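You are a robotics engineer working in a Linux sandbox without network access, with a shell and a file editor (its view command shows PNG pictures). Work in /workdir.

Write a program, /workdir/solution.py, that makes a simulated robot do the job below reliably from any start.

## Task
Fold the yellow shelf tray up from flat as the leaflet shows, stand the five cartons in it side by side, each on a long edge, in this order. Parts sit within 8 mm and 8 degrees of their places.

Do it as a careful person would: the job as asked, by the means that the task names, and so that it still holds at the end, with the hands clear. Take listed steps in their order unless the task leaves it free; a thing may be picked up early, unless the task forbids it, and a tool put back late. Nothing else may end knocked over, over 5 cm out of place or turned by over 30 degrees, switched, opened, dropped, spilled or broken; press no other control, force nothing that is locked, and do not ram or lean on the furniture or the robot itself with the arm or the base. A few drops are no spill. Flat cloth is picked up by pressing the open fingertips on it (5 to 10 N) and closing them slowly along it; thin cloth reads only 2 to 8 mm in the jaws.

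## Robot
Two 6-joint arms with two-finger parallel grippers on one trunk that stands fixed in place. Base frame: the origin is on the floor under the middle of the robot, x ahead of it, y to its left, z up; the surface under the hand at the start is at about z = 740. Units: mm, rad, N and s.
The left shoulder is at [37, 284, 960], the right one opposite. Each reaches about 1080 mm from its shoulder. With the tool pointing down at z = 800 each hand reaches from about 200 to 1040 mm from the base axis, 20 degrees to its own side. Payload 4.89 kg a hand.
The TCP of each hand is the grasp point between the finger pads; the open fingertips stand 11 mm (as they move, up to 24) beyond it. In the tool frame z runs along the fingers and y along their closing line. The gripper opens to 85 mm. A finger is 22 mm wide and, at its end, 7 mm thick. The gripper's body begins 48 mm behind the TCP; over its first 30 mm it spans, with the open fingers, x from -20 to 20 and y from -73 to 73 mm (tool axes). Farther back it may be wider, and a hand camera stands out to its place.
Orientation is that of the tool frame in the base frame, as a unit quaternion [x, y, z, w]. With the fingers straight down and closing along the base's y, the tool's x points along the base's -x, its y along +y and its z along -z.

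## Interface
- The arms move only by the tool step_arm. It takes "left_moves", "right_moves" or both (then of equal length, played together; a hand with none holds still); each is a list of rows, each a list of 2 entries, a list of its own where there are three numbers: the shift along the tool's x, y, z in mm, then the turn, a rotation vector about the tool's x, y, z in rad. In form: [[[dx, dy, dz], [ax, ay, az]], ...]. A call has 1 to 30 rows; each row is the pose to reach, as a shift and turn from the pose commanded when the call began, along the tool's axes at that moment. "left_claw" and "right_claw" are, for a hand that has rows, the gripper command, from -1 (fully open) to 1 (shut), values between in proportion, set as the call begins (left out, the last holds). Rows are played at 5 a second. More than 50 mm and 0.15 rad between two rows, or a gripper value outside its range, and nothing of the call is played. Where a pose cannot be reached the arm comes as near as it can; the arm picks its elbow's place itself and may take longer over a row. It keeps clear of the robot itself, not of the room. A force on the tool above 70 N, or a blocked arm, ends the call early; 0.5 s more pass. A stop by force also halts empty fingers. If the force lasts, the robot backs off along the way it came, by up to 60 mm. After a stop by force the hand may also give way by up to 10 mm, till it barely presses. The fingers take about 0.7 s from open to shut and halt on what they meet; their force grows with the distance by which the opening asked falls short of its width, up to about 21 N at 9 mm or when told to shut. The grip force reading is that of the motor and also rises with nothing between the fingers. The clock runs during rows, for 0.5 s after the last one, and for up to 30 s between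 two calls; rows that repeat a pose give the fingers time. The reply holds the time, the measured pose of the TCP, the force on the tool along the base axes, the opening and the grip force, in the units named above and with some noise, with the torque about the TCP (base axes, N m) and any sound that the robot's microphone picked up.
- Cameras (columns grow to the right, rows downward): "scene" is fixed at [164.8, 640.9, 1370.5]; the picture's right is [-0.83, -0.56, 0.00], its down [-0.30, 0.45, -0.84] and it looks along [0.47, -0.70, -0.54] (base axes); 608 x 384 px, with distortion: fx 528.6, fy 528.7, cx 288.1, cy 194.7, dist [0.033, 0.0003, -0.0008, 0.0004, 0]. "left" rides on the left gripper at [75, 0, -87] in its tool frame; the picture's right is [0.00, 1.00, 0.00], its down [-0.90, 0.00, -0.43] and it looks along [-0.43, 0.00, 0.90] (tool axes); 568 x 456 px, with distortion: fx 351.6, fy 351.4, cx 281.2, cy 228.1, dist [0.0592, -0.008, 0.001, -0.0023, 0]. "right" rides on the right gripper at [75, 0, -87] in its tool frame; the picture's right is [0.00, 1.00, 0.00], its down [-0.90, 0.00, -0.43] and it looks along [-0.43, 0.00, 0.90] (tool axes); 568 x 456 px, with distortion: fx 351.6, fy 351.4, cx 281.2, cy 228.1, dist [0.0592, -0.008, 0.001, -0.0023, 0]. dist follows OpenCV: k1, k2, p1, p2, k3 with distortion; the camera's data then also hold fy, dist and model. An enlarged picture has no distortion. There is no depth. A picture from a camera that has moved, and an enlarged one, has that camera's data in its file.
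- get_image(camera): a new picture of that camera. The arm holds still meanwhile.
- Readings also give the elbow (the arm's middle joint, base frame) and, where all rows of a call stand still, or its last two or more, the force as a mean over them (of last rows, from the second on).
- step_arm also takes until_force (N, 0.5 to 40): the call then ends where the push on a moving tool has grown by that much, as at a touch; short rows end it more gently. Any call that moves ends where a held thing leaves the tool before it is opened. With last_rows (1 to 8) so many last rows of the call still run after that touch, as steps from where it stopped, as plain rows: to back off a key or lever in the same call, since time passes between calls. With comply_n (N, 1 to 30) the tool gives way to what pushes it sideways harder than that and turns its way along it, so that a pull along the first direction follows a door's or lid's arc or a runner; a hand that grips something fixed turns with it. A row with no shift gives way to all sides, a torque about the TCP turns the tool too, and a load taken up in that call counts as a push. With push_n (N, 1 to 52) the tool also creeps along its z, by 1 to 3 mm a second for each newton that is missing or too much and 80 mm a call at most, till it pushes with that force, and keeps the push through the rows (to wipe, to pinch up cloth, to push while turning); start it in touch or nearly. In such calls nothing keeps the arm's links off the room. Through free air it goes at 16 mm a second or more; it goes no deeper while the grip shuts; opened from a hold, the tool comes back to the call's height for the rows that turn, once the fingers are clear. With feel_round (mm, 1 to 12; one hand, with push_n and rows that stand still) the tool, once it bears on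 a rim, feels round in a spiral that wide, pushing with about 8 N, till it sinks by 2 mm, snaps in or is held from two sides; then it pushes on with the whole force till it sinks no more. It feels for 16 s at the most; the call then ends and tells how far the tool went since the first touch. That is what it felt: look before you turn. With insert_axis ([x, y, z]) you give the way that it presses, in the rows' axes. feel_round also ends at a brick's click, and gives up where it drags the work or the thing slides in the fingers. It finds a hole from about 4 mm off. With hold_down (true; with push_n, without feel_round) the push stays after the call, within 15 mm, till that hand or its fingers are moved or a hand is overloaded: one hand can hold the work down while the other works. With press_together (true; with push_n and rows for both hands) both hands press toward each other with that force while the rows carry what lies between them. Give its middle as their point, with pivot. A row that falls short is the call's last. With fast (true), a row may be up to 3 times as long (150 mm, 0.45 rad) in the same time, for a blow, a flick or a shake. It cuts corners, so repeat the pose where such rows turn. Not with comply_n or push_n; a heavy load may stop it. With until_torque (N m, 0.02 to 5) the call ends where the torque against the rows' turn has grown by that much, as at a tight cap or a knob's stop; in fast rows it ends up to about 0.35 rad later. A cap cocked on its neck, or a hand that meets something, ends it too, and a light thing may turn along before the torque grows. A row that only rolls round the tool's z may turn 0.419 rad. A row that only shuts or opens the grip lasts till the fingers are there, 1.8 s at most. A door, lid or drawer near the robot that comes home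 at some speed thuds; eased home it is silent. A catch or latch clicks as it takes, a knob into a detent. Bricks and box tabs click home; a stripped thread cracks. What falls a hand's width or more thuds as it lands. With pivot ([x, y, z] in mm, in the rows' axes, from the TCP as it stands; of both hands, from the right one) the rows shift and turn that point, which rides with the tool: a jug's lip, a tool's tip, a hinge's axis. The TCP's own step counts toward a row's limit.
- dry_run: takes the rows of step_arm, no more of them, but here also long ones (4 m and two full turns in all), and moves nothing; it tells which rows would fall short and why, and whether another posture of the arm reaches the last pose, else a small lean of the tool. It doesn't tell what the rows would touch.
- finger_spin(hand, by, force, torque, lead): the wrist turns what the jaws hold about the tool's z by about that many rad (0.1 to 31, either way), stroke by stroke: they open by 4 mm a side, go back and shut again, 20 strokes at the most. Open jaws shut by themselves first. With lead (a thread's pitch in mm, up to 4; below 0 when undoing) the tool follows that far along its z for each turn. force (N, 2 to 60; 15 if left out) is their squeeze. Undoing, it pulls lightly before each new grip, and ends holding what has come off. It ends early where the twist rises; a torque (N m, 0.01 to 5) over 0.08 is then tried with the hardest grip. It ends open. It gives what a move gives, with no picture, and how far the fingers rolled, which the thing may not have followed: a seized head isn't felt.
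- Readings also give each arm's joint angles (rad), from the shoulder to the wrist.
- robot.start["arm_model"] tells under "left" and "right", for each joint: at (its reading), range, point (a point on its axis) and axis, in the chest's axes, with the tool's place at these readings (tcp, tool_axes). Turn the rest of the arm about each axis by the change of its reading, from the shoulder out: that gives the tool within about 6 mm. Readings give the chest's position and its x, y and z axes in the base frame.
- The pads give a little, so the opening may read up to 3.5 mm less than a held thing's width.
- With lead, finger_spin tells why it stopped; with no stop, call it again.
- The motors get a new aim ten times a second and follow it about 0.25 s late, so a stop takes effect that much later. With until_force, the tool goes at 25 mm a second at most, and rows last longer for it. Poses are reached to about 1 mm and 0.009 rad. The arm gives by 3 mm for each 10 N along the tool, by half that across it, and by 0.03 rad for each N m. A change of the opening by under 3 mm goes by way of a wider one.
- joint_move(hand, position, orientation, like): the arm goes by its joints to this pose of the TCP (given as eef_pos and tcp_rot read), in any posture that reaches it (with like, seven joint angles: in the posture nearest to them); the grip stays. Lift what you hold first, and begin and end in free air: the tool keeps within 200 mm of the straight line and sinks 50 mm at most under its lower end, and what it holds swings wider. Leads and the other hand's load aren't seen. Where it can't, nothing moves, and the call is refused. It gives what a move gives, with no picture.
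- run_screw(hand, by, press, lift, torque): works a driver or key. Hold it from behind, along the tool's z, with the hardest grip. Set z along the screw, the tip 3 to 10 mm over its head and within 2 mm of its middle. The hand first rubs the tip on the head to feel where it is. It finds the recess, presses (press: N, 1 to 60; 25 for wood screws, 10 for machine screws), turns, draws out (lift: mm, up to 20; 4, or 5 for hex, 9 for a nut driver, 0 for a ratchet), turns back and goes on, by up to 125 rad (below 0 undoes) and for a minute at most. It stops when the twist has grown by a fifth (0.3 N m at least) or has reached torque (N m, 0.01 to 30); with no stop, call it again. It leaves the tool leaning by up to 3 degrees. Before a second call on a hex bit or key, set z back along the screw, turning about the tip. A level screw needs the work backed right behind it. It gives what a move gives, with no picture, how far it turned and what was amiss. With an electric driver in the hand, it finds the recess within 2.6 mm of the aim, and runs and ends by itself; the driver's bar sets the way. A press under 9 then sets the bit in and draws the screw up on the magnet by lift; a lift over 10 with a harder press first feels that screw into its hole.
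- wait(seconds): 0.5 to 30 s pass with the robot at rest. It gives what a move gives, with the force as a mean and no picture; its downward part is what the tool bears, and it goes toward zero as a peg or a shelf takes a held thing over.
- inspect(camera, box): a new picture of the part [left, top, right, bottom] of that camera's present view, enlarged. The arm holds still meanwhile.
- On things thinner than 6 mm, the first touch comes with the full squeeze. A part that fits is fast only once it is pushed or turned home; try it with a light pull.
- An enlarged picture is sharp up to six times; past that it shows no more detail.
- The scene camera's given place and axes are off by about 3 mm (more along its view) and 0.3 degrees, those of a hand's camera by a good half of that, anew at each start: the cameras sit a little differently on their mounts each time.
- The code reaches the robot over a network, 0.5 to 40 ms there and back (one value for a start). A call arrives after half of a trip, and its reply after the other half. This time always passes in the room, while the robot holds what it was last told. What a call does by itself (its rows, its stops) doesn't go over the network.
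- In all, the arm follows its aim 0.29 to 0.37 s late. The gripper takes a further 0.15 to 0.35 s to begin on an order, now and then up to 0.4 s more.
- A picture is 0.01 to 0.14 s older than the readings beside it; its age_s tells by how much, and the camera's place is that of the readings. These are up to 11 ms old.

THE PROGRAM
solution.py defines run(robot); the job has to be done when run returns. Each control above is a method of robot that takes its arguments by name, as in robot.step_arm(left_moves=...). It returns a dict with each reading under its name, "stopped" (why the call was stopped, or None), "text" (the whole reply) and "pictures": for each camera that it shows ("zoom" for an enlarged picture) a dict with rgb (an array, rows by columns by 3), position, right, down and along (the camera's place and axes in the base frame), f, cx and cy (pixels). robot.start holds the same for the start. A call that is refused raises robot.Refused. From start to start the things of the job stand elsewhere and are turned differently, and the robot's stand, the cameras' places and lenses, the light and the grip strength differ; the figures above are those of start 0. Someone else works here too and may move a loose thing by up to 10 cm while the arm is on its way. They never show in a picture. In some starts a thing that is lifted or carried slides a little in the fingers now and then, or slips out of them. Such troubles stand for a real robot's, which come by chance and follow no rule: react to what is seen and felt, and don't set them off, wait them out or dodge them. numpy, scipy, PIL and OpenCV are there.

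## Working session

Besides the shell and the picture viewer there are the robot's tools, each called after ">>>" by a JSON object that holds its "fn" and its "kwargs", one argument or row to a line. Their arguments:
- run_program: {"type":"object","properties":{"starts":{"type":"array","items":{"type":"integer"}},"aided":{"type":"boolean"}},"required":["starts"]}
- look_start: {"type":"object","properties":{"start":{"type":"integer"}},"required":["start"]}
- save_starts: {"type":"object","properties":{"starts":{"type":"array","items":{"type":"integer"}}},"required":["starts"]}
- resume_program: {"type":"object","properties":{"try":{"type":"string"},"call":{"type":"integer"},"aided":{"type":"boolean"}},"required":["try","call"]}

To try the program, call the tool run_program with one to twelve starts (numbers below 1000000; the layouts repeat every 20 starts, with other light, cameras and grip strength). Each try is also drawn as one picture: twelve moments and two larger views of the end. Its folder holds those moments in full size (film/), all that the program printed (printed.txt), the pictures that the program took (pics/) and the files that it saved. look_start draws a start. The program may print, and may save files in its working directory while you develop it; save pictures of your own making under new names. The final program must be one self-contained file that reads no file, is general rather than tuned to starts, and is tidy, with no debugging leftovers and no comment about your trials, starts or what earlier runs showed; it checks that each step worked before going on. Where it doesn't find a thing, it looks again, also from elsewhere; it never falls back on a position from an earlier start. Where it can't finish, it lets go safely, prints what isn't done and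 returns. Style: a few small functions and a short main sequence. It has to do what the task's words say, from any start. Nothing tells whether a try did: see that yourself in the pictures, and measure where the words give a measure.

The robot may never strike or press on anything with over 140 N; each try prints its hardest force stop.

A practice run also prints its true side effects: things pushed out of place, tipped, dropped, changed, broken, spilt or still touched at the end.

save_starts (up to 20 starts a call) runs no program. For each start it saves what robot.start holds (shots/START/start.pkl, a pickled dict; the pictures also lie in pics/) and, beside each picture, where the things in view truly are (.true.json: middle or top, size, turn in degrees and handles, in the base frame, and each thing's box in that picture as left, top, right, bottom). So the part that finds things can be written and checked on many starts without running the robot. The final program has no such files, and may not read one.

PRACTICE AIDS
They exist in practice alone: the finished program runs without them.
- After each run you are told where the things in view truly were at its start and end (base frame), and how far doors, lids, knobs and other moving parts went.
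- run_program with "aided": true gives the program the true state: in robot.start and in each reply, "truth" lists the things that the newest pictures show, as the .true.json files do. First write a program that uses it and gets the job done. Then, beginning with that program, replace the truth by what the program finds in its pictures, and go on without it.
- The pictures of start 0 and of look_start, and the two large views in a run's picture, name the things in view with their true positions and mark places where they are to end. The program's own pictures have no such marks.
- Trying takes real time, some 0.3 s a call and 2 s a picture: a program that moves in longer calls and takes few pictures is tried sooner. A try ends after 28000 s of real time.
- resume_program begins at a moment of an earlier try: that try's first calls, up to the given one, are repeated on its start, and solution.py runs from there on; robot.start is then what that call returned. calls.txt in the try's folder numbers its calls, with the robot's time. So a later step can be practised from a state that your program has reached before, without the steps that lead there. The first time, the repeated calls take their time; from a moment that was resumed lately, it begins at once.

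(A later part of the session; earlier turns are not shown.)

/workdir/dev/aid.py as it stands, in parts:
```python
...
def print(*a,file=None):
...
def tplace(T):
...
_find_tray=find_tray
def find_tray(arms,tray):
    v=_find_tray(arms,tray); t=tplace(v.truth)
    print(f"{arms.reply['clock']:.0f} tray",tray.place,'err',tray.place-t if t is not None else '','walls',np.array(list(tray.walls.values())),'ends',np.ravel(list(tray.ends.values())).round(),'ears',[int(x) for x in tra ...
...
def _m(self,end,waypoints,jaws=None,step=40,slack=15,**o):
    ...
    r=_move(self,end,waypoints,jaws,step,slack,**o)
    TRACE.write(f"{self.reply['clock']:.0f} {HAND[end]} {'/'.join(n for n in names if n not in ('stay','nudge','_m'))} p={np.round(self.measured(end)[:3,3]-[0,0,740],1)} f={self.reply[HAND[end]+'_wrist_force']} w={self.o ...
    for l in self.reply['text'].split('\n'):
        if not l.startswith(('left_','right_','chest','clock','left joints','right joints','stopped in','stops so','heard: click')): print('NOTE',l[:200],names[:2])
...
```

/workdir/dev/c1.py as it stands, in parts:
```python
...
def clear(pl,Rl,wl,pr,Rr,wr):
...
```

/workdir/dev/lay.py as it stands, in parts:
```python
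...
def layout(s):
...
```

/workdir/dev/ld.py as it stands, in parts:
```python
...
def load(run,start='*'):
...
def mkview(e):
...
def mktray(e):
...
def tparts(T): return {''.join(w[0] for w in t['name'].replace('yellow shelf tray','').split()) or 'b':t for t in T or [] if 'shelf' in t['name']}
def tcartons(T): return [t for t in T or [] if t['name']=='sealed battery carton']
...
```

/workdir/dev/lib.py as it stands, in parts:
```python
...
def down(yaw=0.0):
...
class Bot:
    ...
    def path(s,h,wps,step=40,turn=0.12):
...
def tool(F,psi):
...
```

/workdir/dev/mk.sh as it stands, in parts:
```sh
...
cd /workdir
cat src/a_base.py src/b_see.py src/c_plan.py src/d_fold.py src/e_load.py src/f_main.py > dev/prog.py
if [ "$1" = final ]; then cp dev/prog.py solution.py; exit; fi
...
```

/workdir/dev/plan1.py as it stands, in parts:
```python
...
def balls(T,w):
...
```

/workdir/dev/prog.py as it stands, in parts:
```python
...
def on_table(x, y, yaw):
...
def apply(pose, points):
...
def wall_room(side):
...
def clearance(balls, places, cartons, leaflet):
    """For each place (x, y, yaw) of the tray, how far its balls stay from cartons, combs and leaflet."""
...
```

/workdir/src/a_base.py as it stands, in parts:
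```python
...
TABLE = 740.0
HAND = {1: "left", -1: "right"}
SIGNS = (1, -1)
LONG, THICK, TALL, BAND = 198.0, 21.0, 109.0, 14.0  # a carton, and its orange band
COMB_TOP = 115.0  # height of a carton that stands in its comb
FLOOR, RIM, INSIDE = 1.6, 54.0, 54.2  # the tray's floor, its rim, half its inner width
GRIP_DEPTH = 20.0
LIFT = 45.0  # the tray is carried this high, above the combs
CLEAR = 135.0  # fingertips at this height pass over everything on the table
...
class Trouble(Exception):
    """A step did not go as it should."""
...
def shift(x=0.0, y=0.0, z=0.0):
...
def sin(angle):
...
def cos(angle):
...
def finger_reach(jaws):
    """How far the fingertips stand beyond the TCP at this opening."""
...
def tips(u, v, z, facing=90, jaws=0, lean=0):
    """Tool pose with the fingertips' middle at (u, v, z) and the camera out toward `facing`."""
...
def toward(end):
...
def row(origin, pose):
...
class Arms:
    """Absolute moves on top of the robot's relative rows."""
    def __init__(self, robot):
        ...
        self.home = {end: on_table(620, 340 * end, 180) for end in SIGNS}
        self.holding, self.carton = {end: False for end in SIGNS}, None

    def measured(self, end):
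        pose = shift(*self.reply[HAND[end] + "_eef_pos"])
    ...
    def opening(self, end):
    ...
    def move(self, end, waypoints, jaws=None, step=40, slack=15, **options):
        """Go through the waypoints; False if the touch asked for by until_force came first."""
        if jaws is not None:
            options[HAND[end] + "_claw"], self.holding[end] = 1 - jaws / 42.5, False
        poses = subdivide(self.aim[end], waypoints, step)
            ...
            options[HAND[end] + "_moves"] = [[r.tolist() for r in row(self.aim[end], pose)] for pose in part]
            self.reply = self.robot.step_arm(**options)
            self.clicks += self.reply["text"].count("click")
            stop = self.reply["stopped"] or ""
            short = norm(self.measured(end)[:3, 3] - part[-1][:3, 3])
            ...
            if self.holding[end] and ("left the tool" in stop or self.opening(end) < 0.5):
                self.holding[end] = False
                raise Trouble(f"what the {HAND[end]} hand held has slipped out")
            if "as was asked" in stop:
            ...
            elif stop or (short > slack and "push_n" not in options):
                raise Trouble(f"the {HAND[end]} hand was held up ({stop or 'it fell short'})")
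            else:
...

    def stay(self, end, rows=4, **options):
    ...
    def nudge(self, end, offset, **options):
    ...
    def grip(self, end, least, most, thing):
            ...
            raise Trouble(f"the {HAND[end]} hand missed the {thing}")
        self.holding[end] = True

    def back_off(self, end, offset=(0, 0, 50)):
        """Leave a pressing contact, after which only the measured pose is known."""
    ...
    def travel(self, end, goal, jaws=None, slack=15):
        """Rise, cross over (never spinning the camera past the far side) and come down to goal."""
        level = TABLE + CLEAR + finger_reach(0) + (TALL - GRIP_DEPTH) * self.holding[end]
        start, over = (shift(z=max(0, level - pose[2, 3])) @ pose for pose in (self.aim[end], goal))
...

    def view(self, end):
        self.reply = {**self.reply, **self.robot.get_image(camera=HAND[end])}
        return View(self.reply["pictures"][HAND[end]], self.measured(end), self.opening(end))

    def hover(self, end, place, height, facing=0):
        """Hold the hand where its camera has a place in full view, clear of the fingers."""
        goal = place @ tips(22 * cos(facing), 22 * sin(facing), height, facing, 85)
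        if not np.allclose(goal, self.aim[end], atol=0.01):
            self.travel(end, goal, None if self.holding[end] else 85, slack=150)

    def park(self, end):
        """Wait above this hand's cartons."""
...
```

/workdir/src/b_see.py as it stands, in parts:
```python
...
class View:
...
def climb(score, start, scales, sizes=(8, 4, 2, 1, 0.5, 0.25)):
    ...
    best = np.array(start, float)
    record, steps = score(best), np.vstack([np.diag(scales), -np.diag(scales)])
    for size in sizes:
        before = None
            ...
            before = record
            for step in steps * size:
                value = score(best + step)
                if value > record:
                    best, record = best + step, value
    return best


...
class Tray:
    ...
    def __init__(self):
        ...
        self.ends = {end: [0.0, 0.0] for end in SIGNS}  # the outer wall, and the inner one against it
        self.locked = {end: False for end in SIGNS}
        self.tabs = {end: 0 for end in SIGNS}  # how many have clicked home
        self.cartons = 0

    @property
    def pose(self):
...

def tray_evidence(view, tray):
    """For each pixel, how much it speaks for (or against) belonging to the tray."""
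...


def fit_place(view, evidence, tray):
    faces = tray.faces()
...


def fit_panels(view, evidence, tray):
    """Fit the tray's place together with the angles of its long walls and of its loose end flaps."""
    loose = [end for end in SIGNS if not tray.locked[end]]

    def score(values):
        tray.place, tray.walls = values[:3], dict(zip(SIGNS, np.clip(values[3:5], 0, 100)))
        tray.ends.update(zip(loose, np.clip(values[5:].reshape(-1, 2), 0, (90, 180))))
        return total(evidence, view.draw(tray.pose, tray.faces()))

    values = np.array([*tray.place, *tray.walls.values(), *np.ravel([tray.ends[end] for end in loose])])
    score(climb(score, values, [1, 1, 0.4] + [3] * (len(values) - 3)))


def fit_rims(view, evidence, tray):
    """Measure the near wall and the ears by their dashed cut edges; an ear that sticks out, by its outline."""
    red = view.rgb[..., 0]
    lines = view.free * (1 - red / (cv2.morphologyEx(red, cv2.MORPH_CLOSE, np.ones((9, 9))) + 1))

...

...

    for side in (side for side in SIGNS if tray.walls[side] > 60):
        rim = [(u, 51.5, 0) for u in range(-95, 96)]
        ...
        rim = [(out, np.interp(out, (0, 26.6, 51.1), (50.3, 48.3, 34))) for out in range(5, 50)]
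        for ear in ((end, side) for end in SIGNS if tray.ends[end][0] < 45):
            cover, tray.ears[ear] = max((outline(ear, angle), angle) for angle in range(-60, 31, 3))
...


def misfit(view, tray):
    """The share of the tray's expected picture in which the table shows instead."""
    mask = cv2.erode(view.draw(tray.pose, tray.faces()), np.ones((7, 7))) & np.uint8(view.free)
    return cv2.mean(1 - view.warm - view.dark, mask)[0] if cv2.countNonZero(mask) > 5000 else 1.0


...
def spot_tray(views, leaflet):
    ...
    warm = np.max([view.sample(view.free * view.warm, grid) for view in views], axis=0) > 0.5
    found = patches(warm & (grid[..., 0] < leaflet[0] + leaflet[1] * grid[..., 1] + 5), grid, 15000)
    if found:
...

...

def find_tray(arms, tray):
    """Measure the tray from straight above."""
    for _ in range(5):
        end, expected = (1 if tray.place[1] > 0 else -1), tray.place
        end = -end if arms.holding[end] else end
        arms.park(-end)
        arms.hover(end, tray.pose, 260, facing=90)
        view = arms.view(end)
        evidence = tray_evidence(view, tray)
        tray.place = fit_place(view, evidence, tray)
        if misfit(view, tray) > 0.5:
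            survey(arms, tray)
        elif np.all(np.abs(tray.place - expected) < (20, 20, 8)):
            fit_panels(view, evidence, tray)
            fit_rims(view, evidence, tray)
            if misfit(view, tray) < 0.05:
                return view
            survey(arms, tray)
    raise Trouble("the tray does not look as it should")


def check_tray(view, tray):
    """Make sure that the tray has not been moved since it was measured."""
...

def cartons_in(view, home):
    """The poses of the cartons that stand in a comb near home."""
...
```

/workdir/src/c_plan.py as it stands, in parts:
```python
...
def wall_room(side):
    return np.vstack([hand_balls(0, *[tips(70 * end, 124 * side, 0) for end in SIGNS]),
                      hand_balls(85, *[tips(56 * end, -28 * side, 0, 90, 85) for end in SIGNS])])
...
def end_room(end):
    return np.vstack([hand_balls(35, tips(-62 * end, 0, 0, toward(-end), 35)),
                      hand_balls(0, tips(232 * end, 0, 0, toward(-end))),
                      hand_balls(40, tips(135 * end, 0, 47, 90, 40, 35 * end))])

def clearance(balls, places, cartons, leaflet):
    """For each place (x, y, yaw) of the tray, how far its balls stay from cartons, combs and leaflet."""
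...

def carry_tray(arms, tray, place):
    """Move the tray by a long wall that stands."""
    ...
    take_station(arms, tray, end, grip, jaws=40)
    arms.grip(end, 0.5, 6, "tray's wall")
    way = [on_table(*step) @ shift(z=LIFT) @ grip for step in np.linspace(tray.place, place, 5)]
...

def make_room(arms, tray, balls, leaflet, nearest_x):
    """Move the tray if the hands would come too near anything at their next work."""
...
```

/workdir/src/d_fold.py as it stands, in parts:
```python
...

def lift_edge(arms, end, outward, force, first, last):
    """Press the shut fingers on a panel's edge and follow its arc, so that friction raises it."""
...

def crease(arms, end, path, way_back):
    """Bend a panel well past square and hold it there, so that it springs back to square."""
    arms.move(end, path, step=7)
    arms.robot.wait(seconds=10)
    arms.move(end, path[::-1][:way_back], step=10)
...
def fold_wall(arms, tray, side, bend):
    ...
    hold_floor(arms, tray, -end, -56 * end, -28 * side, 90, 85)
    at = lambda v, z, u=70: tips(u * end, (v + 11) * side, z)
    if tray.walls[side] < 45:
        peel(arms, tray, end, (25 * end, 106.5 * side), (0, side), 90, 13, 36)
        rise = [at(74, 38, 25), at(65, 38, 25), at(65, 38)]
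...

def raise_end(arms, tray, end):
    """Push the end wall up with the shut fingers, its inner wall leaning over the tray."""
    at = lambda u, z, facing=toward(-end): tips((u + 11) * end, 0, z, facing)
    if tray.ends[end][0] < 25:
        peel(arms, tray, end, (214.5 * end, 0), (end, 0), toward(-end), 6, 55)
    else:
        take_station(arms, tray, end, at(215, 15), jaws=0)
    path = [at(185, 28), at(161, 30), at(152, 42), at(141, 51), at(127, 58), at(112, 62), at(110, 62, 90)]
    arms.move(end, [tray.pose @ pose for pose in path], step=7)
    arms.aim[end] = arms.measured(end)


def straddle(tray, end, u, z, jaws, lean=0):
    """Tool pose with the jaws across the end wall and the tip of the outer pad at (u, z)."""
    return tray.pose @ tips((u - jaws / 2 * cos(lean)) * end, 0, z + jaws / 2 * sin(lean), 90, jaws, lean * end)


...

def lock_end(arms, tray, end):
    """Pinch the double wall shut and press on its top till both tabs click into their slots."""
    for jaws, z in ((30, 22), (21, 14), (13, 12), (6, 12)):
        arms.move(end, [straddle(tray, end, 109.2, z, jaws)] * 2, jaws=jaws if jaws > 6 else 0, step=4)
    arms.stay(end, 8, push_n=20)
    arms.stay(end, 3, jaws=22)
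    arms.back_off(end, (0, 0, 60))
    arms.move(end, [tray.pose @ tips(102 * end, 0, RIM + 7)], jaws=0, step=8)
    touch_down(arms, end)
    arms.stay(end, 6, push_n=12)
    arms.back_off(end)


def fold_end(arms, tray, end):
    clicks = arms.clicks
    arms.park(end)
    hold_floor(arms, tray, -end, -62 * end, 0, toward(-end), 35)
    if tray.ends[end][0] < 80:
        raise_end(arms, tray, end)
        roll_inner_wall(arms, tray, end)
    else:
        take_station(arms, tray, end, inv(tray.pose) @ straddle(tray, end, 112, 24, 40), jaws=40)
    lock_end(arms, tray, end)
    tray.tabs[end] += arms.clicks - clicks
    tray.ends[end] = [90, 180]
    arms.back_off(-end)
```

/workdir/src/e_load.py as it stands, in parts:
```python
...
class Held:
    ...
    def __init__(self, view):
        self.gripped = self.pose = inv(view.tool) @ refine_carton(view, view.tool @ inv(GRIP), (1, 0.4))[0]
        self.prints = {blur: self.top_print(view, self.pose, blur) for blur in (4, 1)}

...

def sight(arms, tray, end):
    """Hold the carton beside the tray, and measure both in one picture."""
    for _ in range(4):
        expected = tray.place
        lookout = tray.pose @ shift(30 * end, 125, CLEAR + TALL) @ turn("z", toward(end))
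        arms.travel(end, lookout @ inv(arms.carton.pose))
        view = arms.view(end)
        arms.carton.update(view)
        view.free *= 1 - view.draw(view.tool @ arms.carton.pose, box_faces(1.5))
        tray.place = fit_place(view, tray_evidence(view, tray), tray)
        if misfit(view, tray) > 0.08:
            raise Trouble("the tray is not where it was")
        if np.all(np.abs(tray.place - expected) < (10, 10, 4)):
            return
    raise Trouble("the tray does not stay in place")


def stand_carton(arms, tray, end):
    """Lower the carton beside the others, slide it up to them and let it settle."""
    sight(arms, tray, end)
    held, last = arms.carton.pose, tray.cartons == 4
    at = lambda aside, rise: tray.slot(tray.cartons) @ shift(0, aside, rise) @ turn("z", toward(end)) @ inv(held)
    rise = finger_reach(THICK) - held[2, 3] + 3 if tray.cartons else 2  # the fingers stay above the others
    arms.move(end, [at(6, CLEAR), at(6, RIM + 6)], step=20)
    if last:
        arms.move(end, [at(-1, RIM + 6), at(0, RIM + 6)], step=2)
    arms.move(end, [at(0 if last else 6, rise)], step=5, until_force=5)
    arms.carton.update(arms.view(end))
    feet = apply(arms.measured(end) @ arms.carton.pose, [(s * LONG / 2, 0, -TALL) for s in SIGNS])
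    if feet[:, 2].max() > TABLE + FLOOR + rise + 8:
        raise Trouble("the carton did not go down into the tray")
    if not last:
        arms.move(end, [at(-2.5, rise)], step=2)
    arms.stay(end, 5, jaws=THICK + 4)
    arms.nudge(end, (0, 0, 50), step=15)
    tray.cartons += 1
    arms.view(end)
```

View /workdir/dev/o.png

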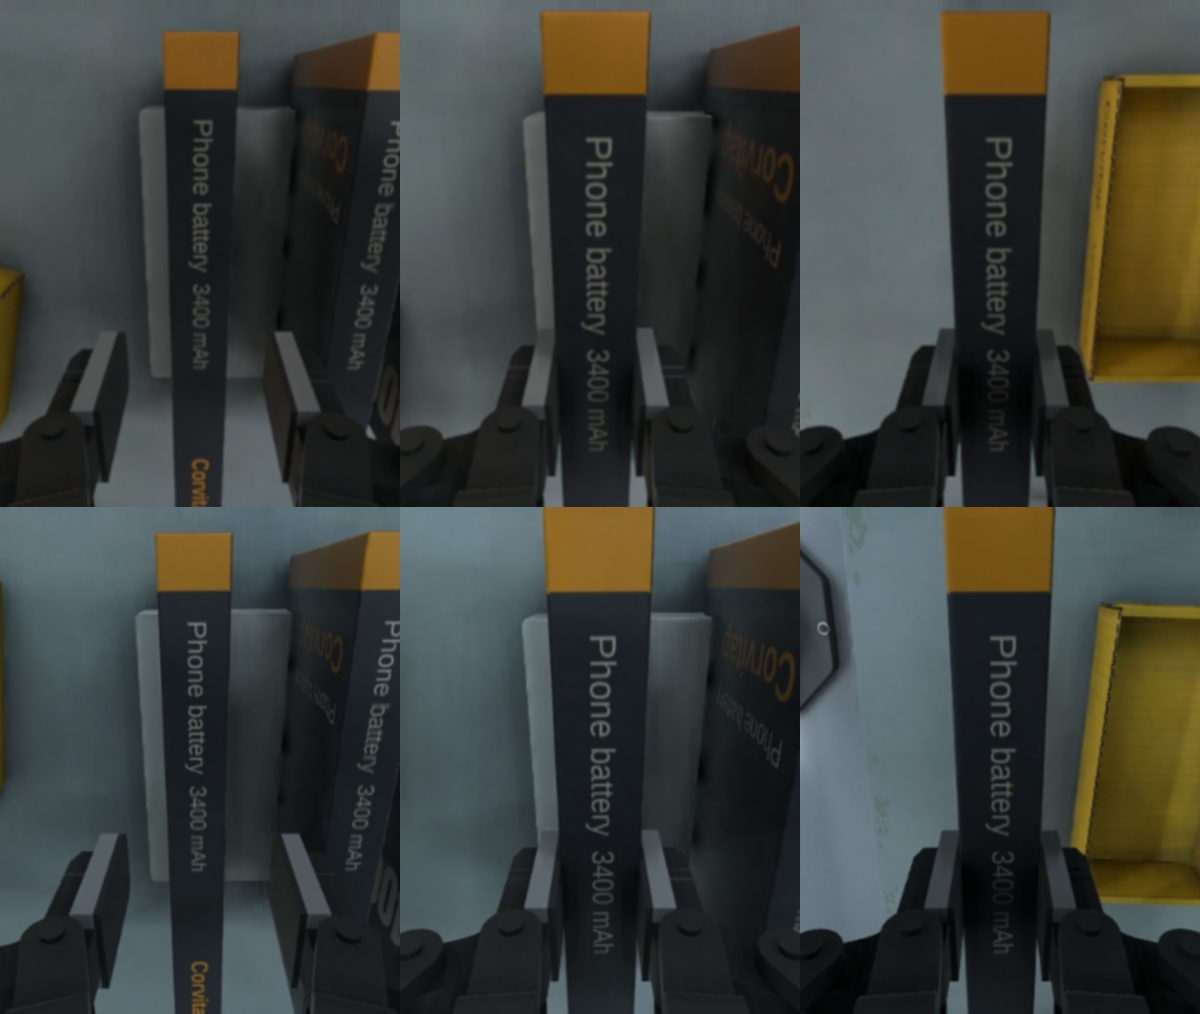

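```bash
cd /workdir; cat dev/lay.py | head -32; grep -E "sight|pick_carton" runs/028_start32/trace.txt | cut -c1-140 | head -14
```

```text
import json,pickle,numpy as np,cv2
def layout(s):
    th={}
    for c in ['scene','left','right']:
        for t in json.load(open(f'/workdir/shots/{s}/pics/000_{c}.true.json'))['things']:
            th[(t['name'],tuple(t['centre']))]=t
    T=list(th.values())
    tray=[t for t in T if t['name']=='yellow shelf tray'][0]
    return (tray['centre'][0],tray['centre'][1],np.radians(tray['yaw']%180)),[(t['centre'][0],t['centre'][1],np.radians(t['yaw'])) for t in T if t['name']=='sealed battery carton']
def proj(c,P):
    d=P-c['position']; q=np.stack([d@c['right'],d@c['down'],d@c['along']],-1)
    x=q[...,:2]/q[...,2:]; k=c.get('dist',[0]*5); r=(x**2).sum(-1,keepdims=True)
    return x*(1+k[0]*r+k[1]*r*r)*c['f']+[c['cx'],c['cy']]
if __name__=='__main__':
    X,Y=np.meshgrid(np.arange(250,1150,3.),np.arange(-700,700,3.),indexing='ij'); P=np.stack([X,Y,0*X+740],-1); rows=[];out={}
    for s in range(20):
        d=pickle.load(open(f'/workdir/shots/{s}/start.pkl','rb')); M=np.zeros(X.shape,np.uint8); V=np.zeros(X.shape+(3,),np.uint8)
        tr,cs=layout(s)
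        for h in ('left','right'):
            c=d['pictures'][h]; m=proj(c,P).astype('f'); im=cv2.remap(c['rgb'],m,None,1)
            t=np.median(c['rgb'][:270].min(2)[(c['rgb'][:270,:,2]>=c['rgb'][:270,:,0]*.9)&(c['rgb'][:270].max(2)>50)])
            M|=(im.min(2)>1.35*t)&(X>tr[0]+60)&(abs(Y-tr[1])<330); V=np.where(im.max(2,keepdims=True)>V.max(2,keepdims=True),im,V)
        M=cv2.morphologyEx(cv2.morphologyEx(M,cv2.MORPH_CLOSE,np.ones((3,3))),cv2.MORPH_OPEN,np.ones((5,5)))
        n,L,S,_=cv2.connectedComponentsWithStats(M); K=np.isin(L,[i for i in range(1,n) if S[i,4]>400])
        best=None
        if K.any():
            js=np.where(K.any(0))[0]; fx=X[K.argmax(0)[js],0]; fy=Y[0,js]
            best=max(((np.abs(fx-a*fy-np.percentile(fx-a*fy,2))<4).sum(),a,np.percentile(fx-a*fy,2)) for a in np.arange(-.35,.35,.01))
            cv2.line(V,(0,int((best[2]-700*best[1]-250)/3)),(466,int((best[2]+700*best[1]-250)/3)),(255,0,0),2); out[s]=best[1:]
        rows.append(cv2.resize(V[::-1,::-1,::-1],(300,193)))
    json.dump(out,open('/workdir/dev/leaf.json','w'))
    cv2.imwrite('/workdir/dev/o.png',cv2.vconcat([cv2.hconcat(rows[i:i+5]) for i in range(0,20,5)]))
669 left travel/pick_carton/next_carton/run p=[723.5 190.7 160.5] f=[0.0, 0.3, -0.4] w=42.5 c=4
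670 left pick_carton/next_carton/run/run p=[723.8 190.8 146.2] f=[-0.4, -0.8, -0.1] w=42.5 c=4
672 left pick_carton/next_carton/run/run p=[724.  190.7 120.3] f=[0.1, 0.2, -0.3] w=42.5 c=4
674 left grip/pick_carton/next_carton p=[723.9 190.7 120.3] f=[-0.2, 0.9, -0.4] w=20.5 c=4
676 left pick_carton/next_carton/run p=[724.8 191.4 154.1] f=[-0.2, 0.0, -0.3] w=20.5 c=4
678 left travel/sight/sight/stand_carton p=[724.5 191.4 247.6] f=[0.3, -0.1, -1.1] w=20.5 c=4
682 left travel/sight/sight/stand_carton p=[596.9  15.9 248.4] f=[0.2, 0.4, -0.3] w=20.5 c=4
710 left travel/pick_carton/next_carton/run p=[715.9 246.5 158.7] f=[-0.5, -0.1, 0.2] w=42.3 c=4
711 left pick_carton/next_carton/run/run p=[716.1 246.5 145.5] f=[0.5, 0.3, 0.2] w=42.3 c=4
713 left pick_carton/next_carton/run/run p=[715.3 246.1 119.5] f=[0.7, 0.9, 0.4] w=42.3 c=4
715 left grip/pick_carton/next_carton p=[715.3 246.1 119.5] f=[0.5, -1.2, -0.6] w=20.5 c=4
717 left pick_carton/next_carton/run p=[716.5 245.1 155.1] f=[-0.3, 0.1, -0.8] w=20.5 c=4
718 left travel/sight/sight/stand_carton p=[716.  246.6 248. ] f=[-0.1, 0.6, -0.9] w=20.5 c=4
722 left travel/sight/sight/stand_carton p=[592.9  16.7 248.3] f=[-0.1, -0.8, -1.3] w=20.5 c=4
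```

```bash
cd /workdir; python3 - <<'E'
import sys,json; sys.path.insert(0,'/workdir/dev')
from ld import *
from lay import layout
leaf=json.load(open('dev/leaf.json'))
for s in range(20):
    tr,cs=layout(s); place=np.array([tr[0],tr[1],np.degrees(tr[2])]); C=[on_table(c[0],c[1],np.degrees(c[2])) for c in cs]
    lf=leaf.get(str(s)); lf=(lf[1],lf[0]) if lf else (1100,0)
    out=[]
    for side in (1,-1):
        end=side if place[2]<=90 else -side; P=on_table(*place)
        w=apply(P,[25*end,124*side,0]); h=apply(P,[-56*end,-28*side,0])
        out.append((round(clearance(wall_room(side),place,C,lf)[0]),round(np.hypot(w[0]-60,w[1]-420*end)),round(np.hypot(h[0]-60,h[1]+420*end))))
    print(s,place,len(C),out,'stretch',round(np.hypot(place[0]-60,abs(place[1])+420)),'leaf',round(lf[0]+lf[1]*place[1]))
E
```

```text
0 [591. -39. 103.] 5 [(90, 530, 675), (3, 764, 608)] stretch 702 leaf 750
1 [479. -46.  95.] 5 [(108, 451, 601), (71, 691, 506)] stretch 627 leaf 704
2 [605.  -3. 115.] 5 [(60, 560, 655), (68, 734, 649)] stretch 690 leaf 846
3 [548.   3.  54.] 5 [(65, 517, 599), (-6, 662, 612)] stretch 646 leaf 705
4 [ 586. -168.  126.] 5 [(26, 468, 737), (29, 787, 569)] stretch 789 leaf 799
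5 [653.  11.  64.] 5 [(92, 594, 699), (24, 779, 686)] stretch 733 leaf 840
6 [589.   5.  49.] 5 [(68, 551, 630), (9, 688, 650)] stretch 679 leaf 762
7 [706. -24.  89.] 5 [(94, 668, 754), (96, 853, 730)] stretch 784 leaf 958
8 [519.  55.  43.] 5 [(27, 469, 604), (74, 641, 570)] stretch 661 leaf 780
9 [583. -76.  42.] 5 [(74, 600, 576), (-8, 633, 700)] stretch 721 leaf 768
10 [ 652. -161.   61.] 5 [(71, 703, 621), (26, 711, 789)] stretch 829 leaf 889
11 [616. 107.  65.] 5 [(55, 513, 726), (27, 798, 608)] stretch 766 leaf 808
12 [766. -43.  39.] 5 [(-3, 736, 752), (13, 809, 837)] stretch 844 leaf 943
13 [568. -68.  63.] 5 [(96, 579, 584), (63, 666, 663)] stretch 704 leaf 810
14 [674. -13.  47.] 5 [(50, 633, 690), (17, 752, 734)] stretch 751 leaf 856
15 [569.  -9. 112.] 5 [(85, 528, 631), (47, 712, 613)] stretch 666 leaf 794
16 [572.  64.  64.] 5 [(86, 497, 664), (50, 735, 590)] stretch 705 leaf 788
17 [ 561. -139.   57.] 5 [(95, 624, 540), (19, 622, 711)] stretch 751 leaf 784
18 [532. -80.  82.] 5 [(124, 578, 566), (57, 662, 631)] stretch 688 leaf 754
19 [615. -15. 114.] 5 [(92, 561, 671), (70, 751, 650)] stretch 705 leaf 852
```

```bash
cd /workdir; cp -r src dev/src_old1; python3 - <<'E'
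import re
def sub(path, old, new):
    s=open(path).read(); assert s.count(old)==1,(path,old,s.count(old)); open(path,'w').write(s.replace(old,new))
A='src/a_base.py'
sub(A,'''        self.holding, self.carton = {end: False for end in SIGNS}, None

''','''        self.holding, self.carton = {end: None for end in SIGNS}, None

    def call(self, control, **arguments):
        try:
            reply = getattr(self.robot, control)(**arguments)
        except self.robot.Refused as refusal:
            raise Trouble(f"the robot refused a call ({refusal})") from None
        self.reply = {**self.reply, **reply}
        self.clicks += reply["text"].count("click")

''')
sub(A,'1 - jaws / 42.5, False','1 - jaws / 42.5, None')
sub(A,'''            self.reply = self.robot.step_arm(**options)
            self.clicks += self.reply["text"].count("click")
''','''            self.call("step_arm", **options)
''')
sub(A,'''                self.holding[end] = False
                raise Trouble(f"what the {HAND[end]} hand held has slipped out")''','''                thing, self.holding[end] = self.holding[end], None
                raise Trouble(f"the {thing} slipped out of the {HAND[end]} hand")''')
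sub(A,'''f"the {HAND[end]} hand was held up ({stop or 'it fell short'})"''','''f"a move of the {HAND[end]} hand ended early ({stop or 'it fell short'})"''')
sub(A,'self.holding[end] = True','self.holding[end] = thing')
sub(A,'(TALL - GRIP_DEPTH) * self.holding[end]','(TALL - GRIP_DEPTH) * bool(self.holding[end])')
sub(A,'''        self.reply = {**self.reply, **self.robot.get_image(camera=HAND[end])}
        return View(self.reply["pictures"][HAND[end]], self.measured(end), self.opening(end))''','''        """Take a picture; the next move starts from where the hand has come to rest."""
        self.call("get_image", camera=HAND[end])
        self.aim[end] = self.measured(end)
        return View(self.reply["pictures"][HAND[end]], self.aim[end], self.opening(end))''')
sub(A,'''        if not np.allclose(goal, self.aim[end], atol=0.01):''','''        slide, spin = row(self.aim[end], goal)
        if norm(slide) > 4 or norm(spin) > 0.03:''')

B='src/b_see.py'
sub(B,'''        self.locked = {end: False for end in SIGNS}
        self.tabs = {end: 0 for end in SIGNS}  # how many have clicked home
''','''        self.tabs = {end: 0 for end in SIGNS}  # how many have clicked home
        self.loose_walls, self.loose_ends = set(), set()  # bent, but not yet locked
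        self.bends = {}  # how far each wall and ear has been bent
''')
s=open(B).read()
a=s.index('def tray_evidence'); b=s.index('def fit_place')
s=s[:a]+'''def unhidden(view, tray):
    """The pixels that neither the fingers nor the cartons in the tray cover."""
    mask = np.uint8(view.free)
    for slot in range(tray.cartons):
        mask &= 1 - view.draw(tray.slot(slot), box_faces(3))
    return mask


def tray_evidence(view, tray):
    """For each pixel, how much it speaks for (or against) belonging to the tray."""
    return (2 * view.warm - 1 + 0.7 * view.dark) * unhidden(view, tray)


'''+s[b:]
a=s.index('def fit_panels'); b=s.index('def fit_rims')
s=s[:a]+'''def fit_panels(view, evidence, tray):
    """Fit the tray's place together with the angles of its loose walls; either may have changed most."""
    walls, ends = list(tray.loose_walls), list(tray.loose_ends)

    def score(values):
        tray.place, wall_angles, end_angles = np.split(values, (3, 3 + len(walls)))
        tray.walls.update(zip(walls, np.clip(wall_angles, 0, 100)))
        tray.ends.update(zip(ends, np.clip(end_angles.reshape(-1, 2), 0, (90, 180))))
        return total(evidence, view.draw(tray.pose, tray.faces()))

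    values = np.concatenate([tray.place, [tray.walls[side] for side in walls], *[tray.ends[end] for end in ends]])
    scales, of_place = np.array([1, 1, 0.4] + [3] * (len(values) - 3)), np.arange(len(values)) < 3
    starts = [climb(score, values, scales * first, (16, 8, 4, 2)) for first in (of_place, ~of_place)]
    score(max((climb(score, start, scales, (4, 2, 1, 0.5, 0.25)) for start in starts), key=score))


'''+s[b:]
a=s.index('def find_tray'); b=s.index('def check_tray')
s=s[:a]+'''def find_tray(arms, tray):
    """Measure the tray from straight above; where it is not found there, search the table."""
    for _ in range(5):
        end = 1 if tray.place[1] > 0 else -1
        end = -end if arms.holding[end] else end
        arms.park(-end)
        arms.hover(end, tray.pose, 260, facing=90)
        view, expected, shape = arms.view(end), tray.place, (dict(tray.walls), dict(tray.ends))
        evidence = tray_evidence(view, tray)
        fit_panels(view, evidence, tray)
        moved = np.any(np.abs(tray.place - expected) > (12, 12, 6))
        if not moved:
            fit_rims(view, evidence, tray)
            if misfit(view, tray) < 0.05:
                return view
        if not moved or misfit(view, tray) > 0.2:
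            tray.walls, tray.ends = shape
            survey(arms, tray)
    raise Trouble("the tray does not look as it should")


'''+s[b:]
s=s.replace('''    record, steps = score(best), np.vstack([np.diag(scales), -np.diag(scales)])
''','''    record, steps = score(best), [sign * step for step in np.diag(scales) if step.any() for sign in SIGNS]
''').replace('''            for step in steps * size:
                value = score(best + step)
                if value > record:
                    best, record = best + step, value
''','''            for step in steps:
                value = score(best + size * step)
                if value > record:
                    best, record = best + size * step, value
''')
s=s.replace("for side in (side for side in SIGNS if tray.walls[side] > 60):","for side in (side for side in tray.loose_walls if tray.walls[side] > 60):")
s=s.replace("for ear in ((end, side) for end in SIGNS if tray.ends[end][0] < 45):","for ear in ((end, side) for end in SIGNS if end not in tray.loose_ends and not tray.tabs[end]):")
s=s.replace("np.ones((7, 7))) & np.uint8(view.free)","np.ones((7, 7))) & unhidden(view, tray)")
s=s.replace("grid, 15000)","grid, 5000)")
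s=s.replace('''def cartons_in(view, home):''','''def stack_stands(view, tray):
    """Whether each carton in the tray shows its dark top and its band where they should be."""
    for slot in range(tray.cartons):
        top, band = (apply(tray.slot(slot), [[(x, y, 0) for x in xs for y in (-4, 0, 4)]])
                     for xs in (range(-90, 78, 4), (90, 92, 94)))
        if view.sample(view.dark, top).mean() < 0.5 or view.sample(view.warm, band).mean() < 0.5:
            return False
    return True


def cartons_in(view, home):''')
open(B,'w').write(s)

C='src/c_plan.py'
s=open(C).read()
a=s.index('def clearance'); b=s.index('def carry_tray')
s=s[:a]+'''class Bench:
    """What stands round the tray, and the room that it leaves."""

    def __init__(self):
        self.leaflet, self.cartons = None, []
        self.front = None  # the table is known to reach this near

    def look(self, arms, tray):
        self.cartons = sum(find_cartons(arms, tray).values(), [])

    def clearance(self, balls, places):
        """For each place (x, y, yaw) of the tray, how far its balls stay from cartons, combs and leaflet."""
        u, v, z, radius = balls.T
        x0, y0, yaw = np.atleast_2d(places).T[:, :, None]
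        x, y = x0 + cos(yaw) * u - sin(yaw) * v, y0 + sin(yaw) * u + cos(yaw) * v
        gap = (self.leaflet[0] + self.leaflet[1] * y - x + 0.3 * z) / 1.08
        for carton in self.cartons:
            along, across = (np.abs((x - carton[0, 3]) * carton[0, i] + (y - carton[1, 3]) * carton[1, i]) for i in (0, 1))
            for length, width, top in ((LONG / 2, THICK / 2, COMB_TOP), (75, 28, 30)):
                beyond = [np.maximum(d, 0) ** 2 for d in (along - length, across - width, z - top)]
                gap = np.minimum(gap, np.sqrt(beyond[0] + beyond[1] + beyond[2]))
        return (gap - radius).min(axis=1)

    def best_place(self, tray, balls):
        """The place to work in: roomy, square to the robot, on the table and with a free way to it."""
        here, outline = tray.place, tray.outline()
        places = np.array([(here[0] + dx, here[1] + dy, 90 + yaw) for dx in range(-120, 121, 10)
                           for dy in range(-160, 161, 10) for yaw in range(-24, 25, 6)])
        front = (places[:, :1] + cos(places[:, 2:]) * outline[:, 0] - sin(places[:, 2:]) * outline[:, 1]).min(axis=1)
        places = places[front >= self.front]
        room = np.minimum(self.clearance(balls, places), self.clearance(outline, places) + 10)
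        merit = (np.minimum(room, 40) - 0.04 * norm(places[:, :2] - here[:2], axis=1)
                 - 0.2 * np.abs(places[:, 2] - 90) - 0.5 * np.maximum(stretch(places) - 810, 0))
        lifted = outline + [0, 0, LIFT - 12, 0]
        needed = min(8, self.clearance(lifted, here)[0] - 1)
        for place in places[np.argsort(-merit)]:
            if self.clearance(lifted, np.linspace(here, place, 15)).min() >= needed:
                return place
        raise Trouble("there is no free place for the tray")


def stretch(place):
    """How far a place is from the farther shoulder."""
    return np.hypot(place[..., 0] - 60, np.abs(place[..., 1]) + 420)


'''+s[b:]
s=s.replace('''arms.grip(end, 0.5, 6, "tray's wall")''','''arms.grip(end, 0.5, 6, "tray")''')
a=s.index('def make_room')
s=s[:a]+'''def make_room(arms, tray, bench, balls):
    """Move the tray if the hands would come too near anything at their next work."""
    bench.look(arms, tray)
    room = bench.clearance(balls, tray.place)[0]
    awkward = abs(tray.place[2] - 90) > 28 or stretch(tray.place) > 850
    if room < 22 or awkward:
        place = bench.best_place(tray, balls)
        if bench.clearance(balls, place)[0] > room + 4 or awkward:
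            carry_tray(arms, tray, place)
            find_tray(arms, tray)
    if bench.clearance(balls, tray.place)[0] < 3:
        raise Trouble("the hands have no room beside the tray")
'''
s=s.replace('tips(70 * end, 124 * side, 0)','tips(70 * end, 126 * side, 0)').replace('tips(232 * end, 0, 0, toward(-end))','tips(234 * end, 0, 0, toward(-end))')
open(C,'w').write(s)

D='src/d_fold.py'
s=open(D).read()
a=s.index('def lift_edge'); b=s.index('def crease')
s=s[:a]+'''def lift_edge(arms, end, outward, force, radius, first, last):
    """Press the shut fingers on a panel's edge and follow an arc, slowly at first, so that friction raises it."""
    push = dict(push_n=force, insert_axis=(-outward @ arms.aim[end][:3, :3]).round(3).tolist())
    arms.stay(end, 6, **push)
    angles = first + (last - first) * np.linspace(0, 1, 18) ** 1.6
    arc = [radius * (outward * cos(angle + 3) + (0, 0, sin(angle))) for angle in angles]
    arms.move(end, [shift(*point - arc[0]) @ arms.aim[end] for point in arc[1:]], **push)


def peel(arms, tray, end, edge, outward, facing, first_lift, second_lift):
    """Raise a flat panel till it stays a little open, then take it up again from lower down."""
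    edge, outward = np.array([*edge, 0.0]), np.array([*outward, 0.0])
    take_station(arms, tray, end, tips(*(edge + 19 * outward + (0, 0, 8)), facing), jaws=0)
    touch_down(arms, end)
    ground, outward = arms.aim[end], tray.pose[:3, :3] @ outward
    arms.nudge(end, -8 * outward - (0, 0, 0.8), step=3)
    lift_edge(arms, end, outward, *first_lift)
    arms.call("wait", seconds=3)
    arms.back_off(end, 30 * outward - (0, 0, 8))
    arms.move(end, [shift(z=2) @ ground, shift(*(0, 0, 2) - 8 * outward) @ ground], step=15)
    lift_edge(arms, end, outward, *second_lift)


'''+s[b:]
s=s.replace('arms.robot.wait(seconds=10)','arms.call("wait", seconds=10)')
s=s.replace('''    at = lambda v, z, u=70: tips(u * end, (v + 11) * side, z)
    if tray.walls[side] < 45:
        peel(arms, tray, end, (25 * end, 106.5 * side), (0, side), 90, 13, 36)''','''    tray.loose_walls.add(side)
    at = lambda v, z, u=70: tips(u * end, (v + 11) * side, z)
    if tray.walls[side] < 45:
        peel(arms, tray, end, (25 * end, 106.5 * side), (0, side), 90, (13, 51.5, 0, 36), (9, 51.5, 12, 48))''')
a=s.index('def raise_end'); b=s.index('def straddle')
s=s[:a]+'''def raise_end(arms, tray, end):
    """Push the outer wall up, then bend its top over close to the crease, or the inner wall takes all the bend."""
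    at = lambda u, z, facing=toward(-end): tips((u + 11) * end, 0, z, facing)
    outer, inner = tray.ends[end]
    if 52 * sin(outer) + 55 * sin(min(outer + inner, 90)) < 25:
        peel(arms, tray, end, (214.5 * end, 0), (end, 0), toward(-end), (8, 51.5, 0, 50), (4, 107, 8, 55))
        path = [at(140, 72)]
    else:
        take_station(arms, tray, end, at(221, 8), jaws=0)
        path = [at(195, 22), at(165, 32), at(135, 36), at(116, 40)]
    path += [at(116, 70), at(100, 68), at(88, 56), at(112, 62), at(110, 62, 90)]
    arms.move(end, [tray.pose @ pose for pose in path], step=7)
    arms.aim[end] = arms.measured(end)


'''+s[b:]
a=s.index('def lock_end')
s=s[:a]+'''def lock_end(arms, tray, end):
    """Pinch the double wall shut, then stroke it downward till both tabs click into their slots."""
    for jaws, z in ((30, 22), (21, 14), (13, 12), (6, 12)):
        arms.move(end, [straddle(tray, end, 109.2, z, jaws)] * 2, jaws=jaws if jaws > 6 else 0, step=4)
    if arms.opening(end) < 4.5:
        raise Trouble("the end wall is not between the fingers")
    for _ in range(3):
        if arms.clicks - tray.tabs[-end] < 2:
            arms.stay(end, 2, jaws=14)
            arms.nudge(end, (0, 0, 16), step=8)
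            arms.stay(end, 2, jaws=3)
            arms.nudge(end, (0, 0, -16), step=2, until_force=25)
    arms.stay(end, 3, jaws=22)
    arms.back_off(end, (0, 0, 60))


def fold_end(arms, tray, end):
    arms.park(end)
    hold_floor(arms, tray, -end, -62 * end, 0, toward(-end), 35)
    tray.loose_ends.add(end)
    if tray.ends[end][0] < 80:
        raise_end(arms, tray, end)
        roll_inner_wall(arms, tray, end)
    else:
        take_station(arms, tray, end, inv(tray.pose) @ straddle(tray, end, 112, 24, 40), jaws=40)
    lock_end(arms, tray, end)
    tray.ends[end] = [90, 180]
    arms.back_off(-end)
'''
open(D,'w').write(s)

E_='src/e_load.py'
s=open(E_).read()
s=s.replace('''        self.gripped = self.pose = inv(view.tool) @ refine_carton(view, view.tool @ inv(GRIP), (1, 0.4))[0]
''','''        self.origin = refine_carton(view, view.tool @ inv(GRIP), (3, 1.5, 0.5))[0]
        self.gripped = self.pose = inv(view.tool) @ self.origin
        self.misses = 0  # how often it has met the tray's rim
''')
a=s.index('def sight')
s=s[:a]+'''def sight(arms, tray, end):
    """Hold the carton beside the tray, and measure both in one picture."""
    for _ in range(4):
        expected = tray.place
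        arms.travel(end, tray.pose @ shift(30, 125, CLEAR + TALL) @ inv(arms.carton.pose))
        view = arms.view(end)
        arms.carton.update(view)
        view.free *= 1 - view.draw(view.tool @ arms.carton.pose, box_faces(1.5))
        tray.place = fit_place(view, tray_evidence(view, tray), tray)
        if misfit(view, tray) > 0.08:
            tray.place = expected
            raise Trouble("the tray is not where it was")
        if np.all(np.abs(tray.place - expected) < (10, 10, 4)):
            return
    raise Trouble("the tray does not stay in place")


def stand_carton(arms, tray, end):
    """Lower the carton beside the others, slide it up to them and let it settle.

    The light tray gives way to that slide, so the last carton finds its gap by sliding first."""
    sight(arms, tray, end)
    carton, last = arms.carton, tray.cartons == 4
    along = (0, 2.5, -2.5, 5, -5)[carton.misses % 5]
    at = lambda aside, rise: tray.slot(tray.cartons) @ shift(along, aside, rise) @ inv(carton.pose)
    arms.move(end, [at(10, CLEAR), at(10, RIM + 12)], step=20)
    carton.update(arms.view(end))
    rise = finger_reach(THICK) - carton.pose[2, 3] + 3 if tray.cartons else 2  # the fingers stay above the others
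    if last:
        arms.move(end, [at(10, RIM + 6), at(-5, RIM + 6), at(-4, RIM + 6)], step=3)
    arms.move(end, [at(-4 if last else 10, rise)], step=4, until_force=4)
    carton.update(arms.view(end))
    feet = apply(arms.measured(end) @ carton.pose, [(s * LONG / 2, 0, -TALL) for s in SIGNS])
    if feet[:, 2].max() > TABLE + FLOOR + rise + 8:
        carton.misses += 1
        raise Trouble("the carton did not go down into the tray")
    if not last:
        arms.nudge(end, -14 * tray.pose[:3, 1], step=3)
    arms.stay(end, 5, jaws=THICK + 4)
    tray.cartons += 1
    arms.nudge(end, (0, 0, 50), step=15)


def put_back(arms, end):
    """Stand the carton in its comb again."""
    goal = arms.carton.origin @ inv(arms.carton.pose)
    arms.travel(end, shift(z=40) @ goal)
    arms.move(end, [goal], step=4, until_force=4)
    arms.stay(end, jaws=THICK + 12)
'''
open(E_,'w').write(s)
E
cat > src/f_main.py <<'E'


# ---------------------------------------------------------------- the job

def look_around(arms, tray, bench):
    bench.leaflet = survey(arms, tray)
    find_tray(arms, tray)
    bench.look(arms, tray)
    bench.front = min([apply(tray.pose, tray.outline()[:, :3])[:, 0].min()] + [c[0, 3] - 90 for c in bench.cartons]) - 10


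def next_bend(tray, panel, angle, first, most):
    """How far to bend a panel: a little more each time that it sprang back too far."""
    again = panel in tray.bends and angle > 60
    tray.bends[panel] = min(most, tray.bends[panel] + (92 - angle) / 0.6) if again else first
    return tray.bends[panel]


def raise_wall(arms, tray, bench, standing):
    """Stand up one more long wall, the roomier one first."""
    sides = [side for side in SIGNS if tray.walls[side] < 86]
    if len(sides) == 2 - standing:
        side = max(sides, key=lambda side: (tray.walls[side] > 45, bench.clearance(wall_room(side), tray.place)[0]))
        if standing:
            make_room(arms, tray, bench, np.vstack([wall_room(side), ear_room(1), ear_room(-1)]))
        fold_wall(arms, tray, side, next_bend(tray, side, tray.walls[side], 156, 166))
        find_tray(arms, tray)
        if tray.walls[side] < 86:
            raise Trouble("the long wall has sprung back")


def turn_ears(arms, tray, bench, end):
    make_room(arms, tray, bench, ear_room(end))
    ears = {side: tray.ears[end, side] for side in SIGNS}
    fold_ears(arms, tray, end, {side: next_bend(tray, (end, side), angle, 134, 150) for side, angle in ears.items()
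                                if angle < 78 or (end, side) not in tray.bends})
    find_tray(arms, tray)
    if min(tray.ears[end, side] for side in SIGNS) < 78 or min(tray.walls.values()) < 84:
        raise Trouble("an ear or its wall has sprung back")


def close_end(arms, tray, bench, end):
    make_room(arms, tray, bench, end_room(end))
    fold_end(arms, tray, end)
    find_tray(arms, tray)
    if arms.clicks == tray.tabs[-end] or tray.ends[end][0] < 82:
        raise Trouble("the end wall has not locked")
    tray.tabs[end], tray.ends[end] = arms.clicks - tray.tabs[-end], [90, 180]
    tray.loose_ends.clear()
    if all(tray.tabs.values()):
        tray.walls, tray.loose_walls = {side: 90 for side in SIGNS}, set()


def load_carton(arms, tray, bench, standing):
    """Stand one more carton in the tray."""
    if tray.cartons == standing:
        if not any(arms.holding.values()):
            found = find_cartons(arms, tray)
            end = 1 if found[1] else -1
            if not found[end]:
                raise Trouble("no carton stands in a comb")
            pick_carton(arms, end, min(found[end], key=lambda carton: norm(carton[:2, 3] - tray.place[:2])))
        end = 1 if arms.holding[1] else -1
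        arms.park(-end)
        stand_carton(arms, tray, end)
    if not stack_stands(find_tray(arms, tray), tray):
        raise Trouble("the cartons do not stand side by side in the tray")


def withdraw(arms):
    """Raise both hands, the higher one first; only a carton stays in the jaws."""
    for end in sorted(SIGNS, key=lambda end: -arms.aim[end][2, 3]):
        if arms.holding[end] == "tray":
            arms.nudge(end, (0, 0, -LIFT), step=5, until_force=2)
        if arms.holding[end] != "carton" and 1 < arms.opening(end) < 30:
            arms.stay(end, jaws=arms.opening(end) + 8, slack=40)
        arms.back_off(end)
        arms.park(end)


def persist(arms, tray, bench, step, *arguments):
    """Do a step; after a trouble raise the hands, look at the tray again and try anew."""
    for attempt in range(6):
        try:
            if attempt:
                withdraw(arms)
            if attempt and tray.place is not None:
                find_tray(arms, tray)
            step(arms, tray, bench, *arguments)
            return True
        except Trouble as trouble:
            print(f"Trouble: {trouble}.")
    return False


def let_go(arms):
    """Leave both hands empty and clear of everything."""
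    try:
        for end in SIGNS:
            if arms.holding[end] == "carton":
                put_back(arms, end)
        withdraw(arms)
    except Trouble as trouble:
        print(f"Not done: clearing the hands ({trouble}).")


STEPS = {"finding the things": (look_around,),
         "the first long wall": (raise_wall, 0), "the second long wall": (raise_wall, 1),
         "the left ears": (turn_ears, 1), "the right ears": (turn_ears, -1),
         "the left end wall": (close_end, 1), "the right end wall": (close_end, -1),
         **{f"carton {number + 1}": (load_carton, number) for number in range(5)}}


def run(robot):
    arms, tray, bench, to_do = Arms(robot), Tray(), Bench(), list(STEPS)
    while to_do and persist(arms, tray, bench, *STEPS[to_do[0]]):
        to_do.pop(0)
    let_go(arms)
    print(f"Not done: {', '.join(to_do)}." if to_do else "The tray is folded and holds the five cartons.")
E
python3 - <<'E'
s=open('/workdir/dev/aid.py').read()
s=s.replace("v=_find_tray(arms,tray); t=tplace(v.truth)","v=_find_tray(arms,tray); t=tplace(v.truth); STATE['n']=tray.cartons")
s=s.replace("c={self.clicks}\\n","c={self.clicks} g={self.reply[HAND[end]+'_grasp_force']}\\n")
open('/workdir/dev/aid.py','w').write(s)
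E
dev/mk.sh; python3 -c "
import sys; sys.path.insert(0,'dev'); import prog"; python3 - <<'E'
import sys; sys.path.insert(0,'/workdir/dev')
from ld import *
# offline: the half-raised flap of start 20, and loaded trays of start 32
L=load(28,20); e=L[35]; v=mkview(e); t=mktray(e); t.loose_walls={1,-1}; t.loose_ends={1}; t.ends[-1]=[0,0]; t0=time.time()
print(t.place,t.ends); ev=tray_evidence(v,t); fit_panels(v,ev,t); fit_rims(v,ev,t); print(t.place,t.ends,t.walls,t.ears,misfit(v,t),time.time()-t0, tparts(e['truth'])['b']['centre'])
L=load(28,32); e=L[74]; v=mkview(e); rng=np.random.default_rng(0)
for k in range(12):
    t=mktray(e); t.loose_walls=set(); t.loose_ends=set(); p0=t.place.copy(); a=rng.uniform(0,360); t.place=t.place+(k>0)*np.array([100*cos(a),100*sin(a),rng.uniform(-30,30)]); s=t.place-p0; out=[]
    for it in range(3):
        fit_panels(v,tray_evidence(v,t),t); out.append((np.round(t.place-p0).tolist(),round(misfit(v,t),2)))
    print(s,out,stack_stands(v,t))
for i in (52,59,66,73):
    e=L[i]; v=mkview(e); t=mktray(e); v.free*=1-v.draw(v.tool@inv(GRIP),box_faces(2.5)); t.place=fit_place(v,tray_evidence(v,t),t); print(t.place,misfit(v,t))
for st in (28,32):
    for e in [e for e in load(28,st) if e['label']=='pick_carton'][1::2]:
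        h=Held(mkview(e)); c=min(tcartons(e['truth']),key=lambda t:norm(t['centre'][:2]-h.origin[:2,3])); print((GRIP@h.gripped)[:2,3],(c['centre']-h.origin[:3,3])@h.origin[:3,:2])
E
```

```text
[536.8 -52.9  90.1] {1: [90, 180], -1: [0, 0]}
[538.8 -52.9  90.2] {1: array([ 30.8, 120.8]), -1: [0, 0]} {1: np.float64(90.0), -1: np.float64(90.75)} {(1, 1): np.int64(88), (1, -1): np.int64(93), (-1, 1): np.int64(89), (-1, -1): np.int64(88)} 0.0029293346802729634 1.8519492149353027 [538.0, -51.0, 741.0]
[0. 0. 0.] [([2.0, -1.0, 0.0], 0.01), ([2.0, -1.0, 0.0], 0.01), ([2.0, -1.0, 0.0], 0.01)] True
[ 96.7  25.5 -29. ] [([147.0, 9.0, -30.0], 0.54), ([209.0, -7.0, -30.0], 0.93), ([270.0, -27.0, -28.0], 0.93)] False
[ 38.7 -92.2  24.8] [([33.0, -67.0, 54.0], 0.41), ([58.0, -67.0, 79.0], 0.18), ([56.0, -57.0, 87.0], 0.21)] False
[-78.4 -62.1  13.8] [([-42.0, -49.0, 14.0], 0.95), ([-1.0, 0.0, 2.0], 0.04), ([1.0, -1.0, 0.0], 0.01)] True
[-96.3 -27.1  26.1] [([-44.0, -10.0, 14.0], 0.88), ([-5.0, 4.0, 5.0], 0.15), ([1.0, -1.0, 0.0], 0.01)] True
[ 40.2 -91.6 -29.8] [([86.0, -117.0, -30.0], 0.45), ([253.0, -179.0, -21.0], 0.96), ([285.0, -211.0, -28.0], 1.0)] False
[ 62.5 -78.1 -28. ] [([114.0, -106.0, -20.0], 0.46), ([240.0, -170.0, -33.0], 0.94), ([275.0, -192.0, -44.0], 0.33)] False
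[-12.7 -99.2 -19.5] [([1.0, -0.0, 0.0], 0.01), ([1.0, -0.0, 0.0], 0.01), ([1.0, -0.0, 0.0], 0.01)] True
[ 65.3 -75.8   2.5] [([117.0, -83.0, 7.0], 0.36), ([181.0, -115.0, 7.0], 0.76), ([229.0, -131.0, -6.0], 0.88)] False
[-30.7  95.2  -4.6] [([1.0, -1.0, 0.0], 0.01), ([2.0, -1.0, 0.0], 0.01), ([2.0, -1.0, 0.0], 0.01)] True
[ 98.4  17.7 -22.5] [([150.0, 4.0, -23.0], 0.54), ([233.0, -11.0, 1.0], 0.93), ([301.0, -33.0, 13.0], 0.81)] False
[-47.8 -87.8   8.8] [([1.0, 0.0, 0.0], 0.01), ([1.0, -1.0, 0.0], 0.01), ([1.0, -1.0, 0.0], 0.01)] True
[718.9 -25.7  89.6] 0.006964145135013338
[721.4 -26.2  90.6] 0.011673922272424671
[721.2 -26.   90.5] 0.008508879606019601
[721.2 -28.7  91.7] 0.03275401428862359
[-1.8  1.9] [ 1.  -2.5]
[-1.2 -0.7] [-1.1  1.5]
[-0.7 -0.7] [-1.3  0.7]
[ 5.4 -0.4] [-7.   0.3]
[-0.1 -0.3] [1.  0.8]
```

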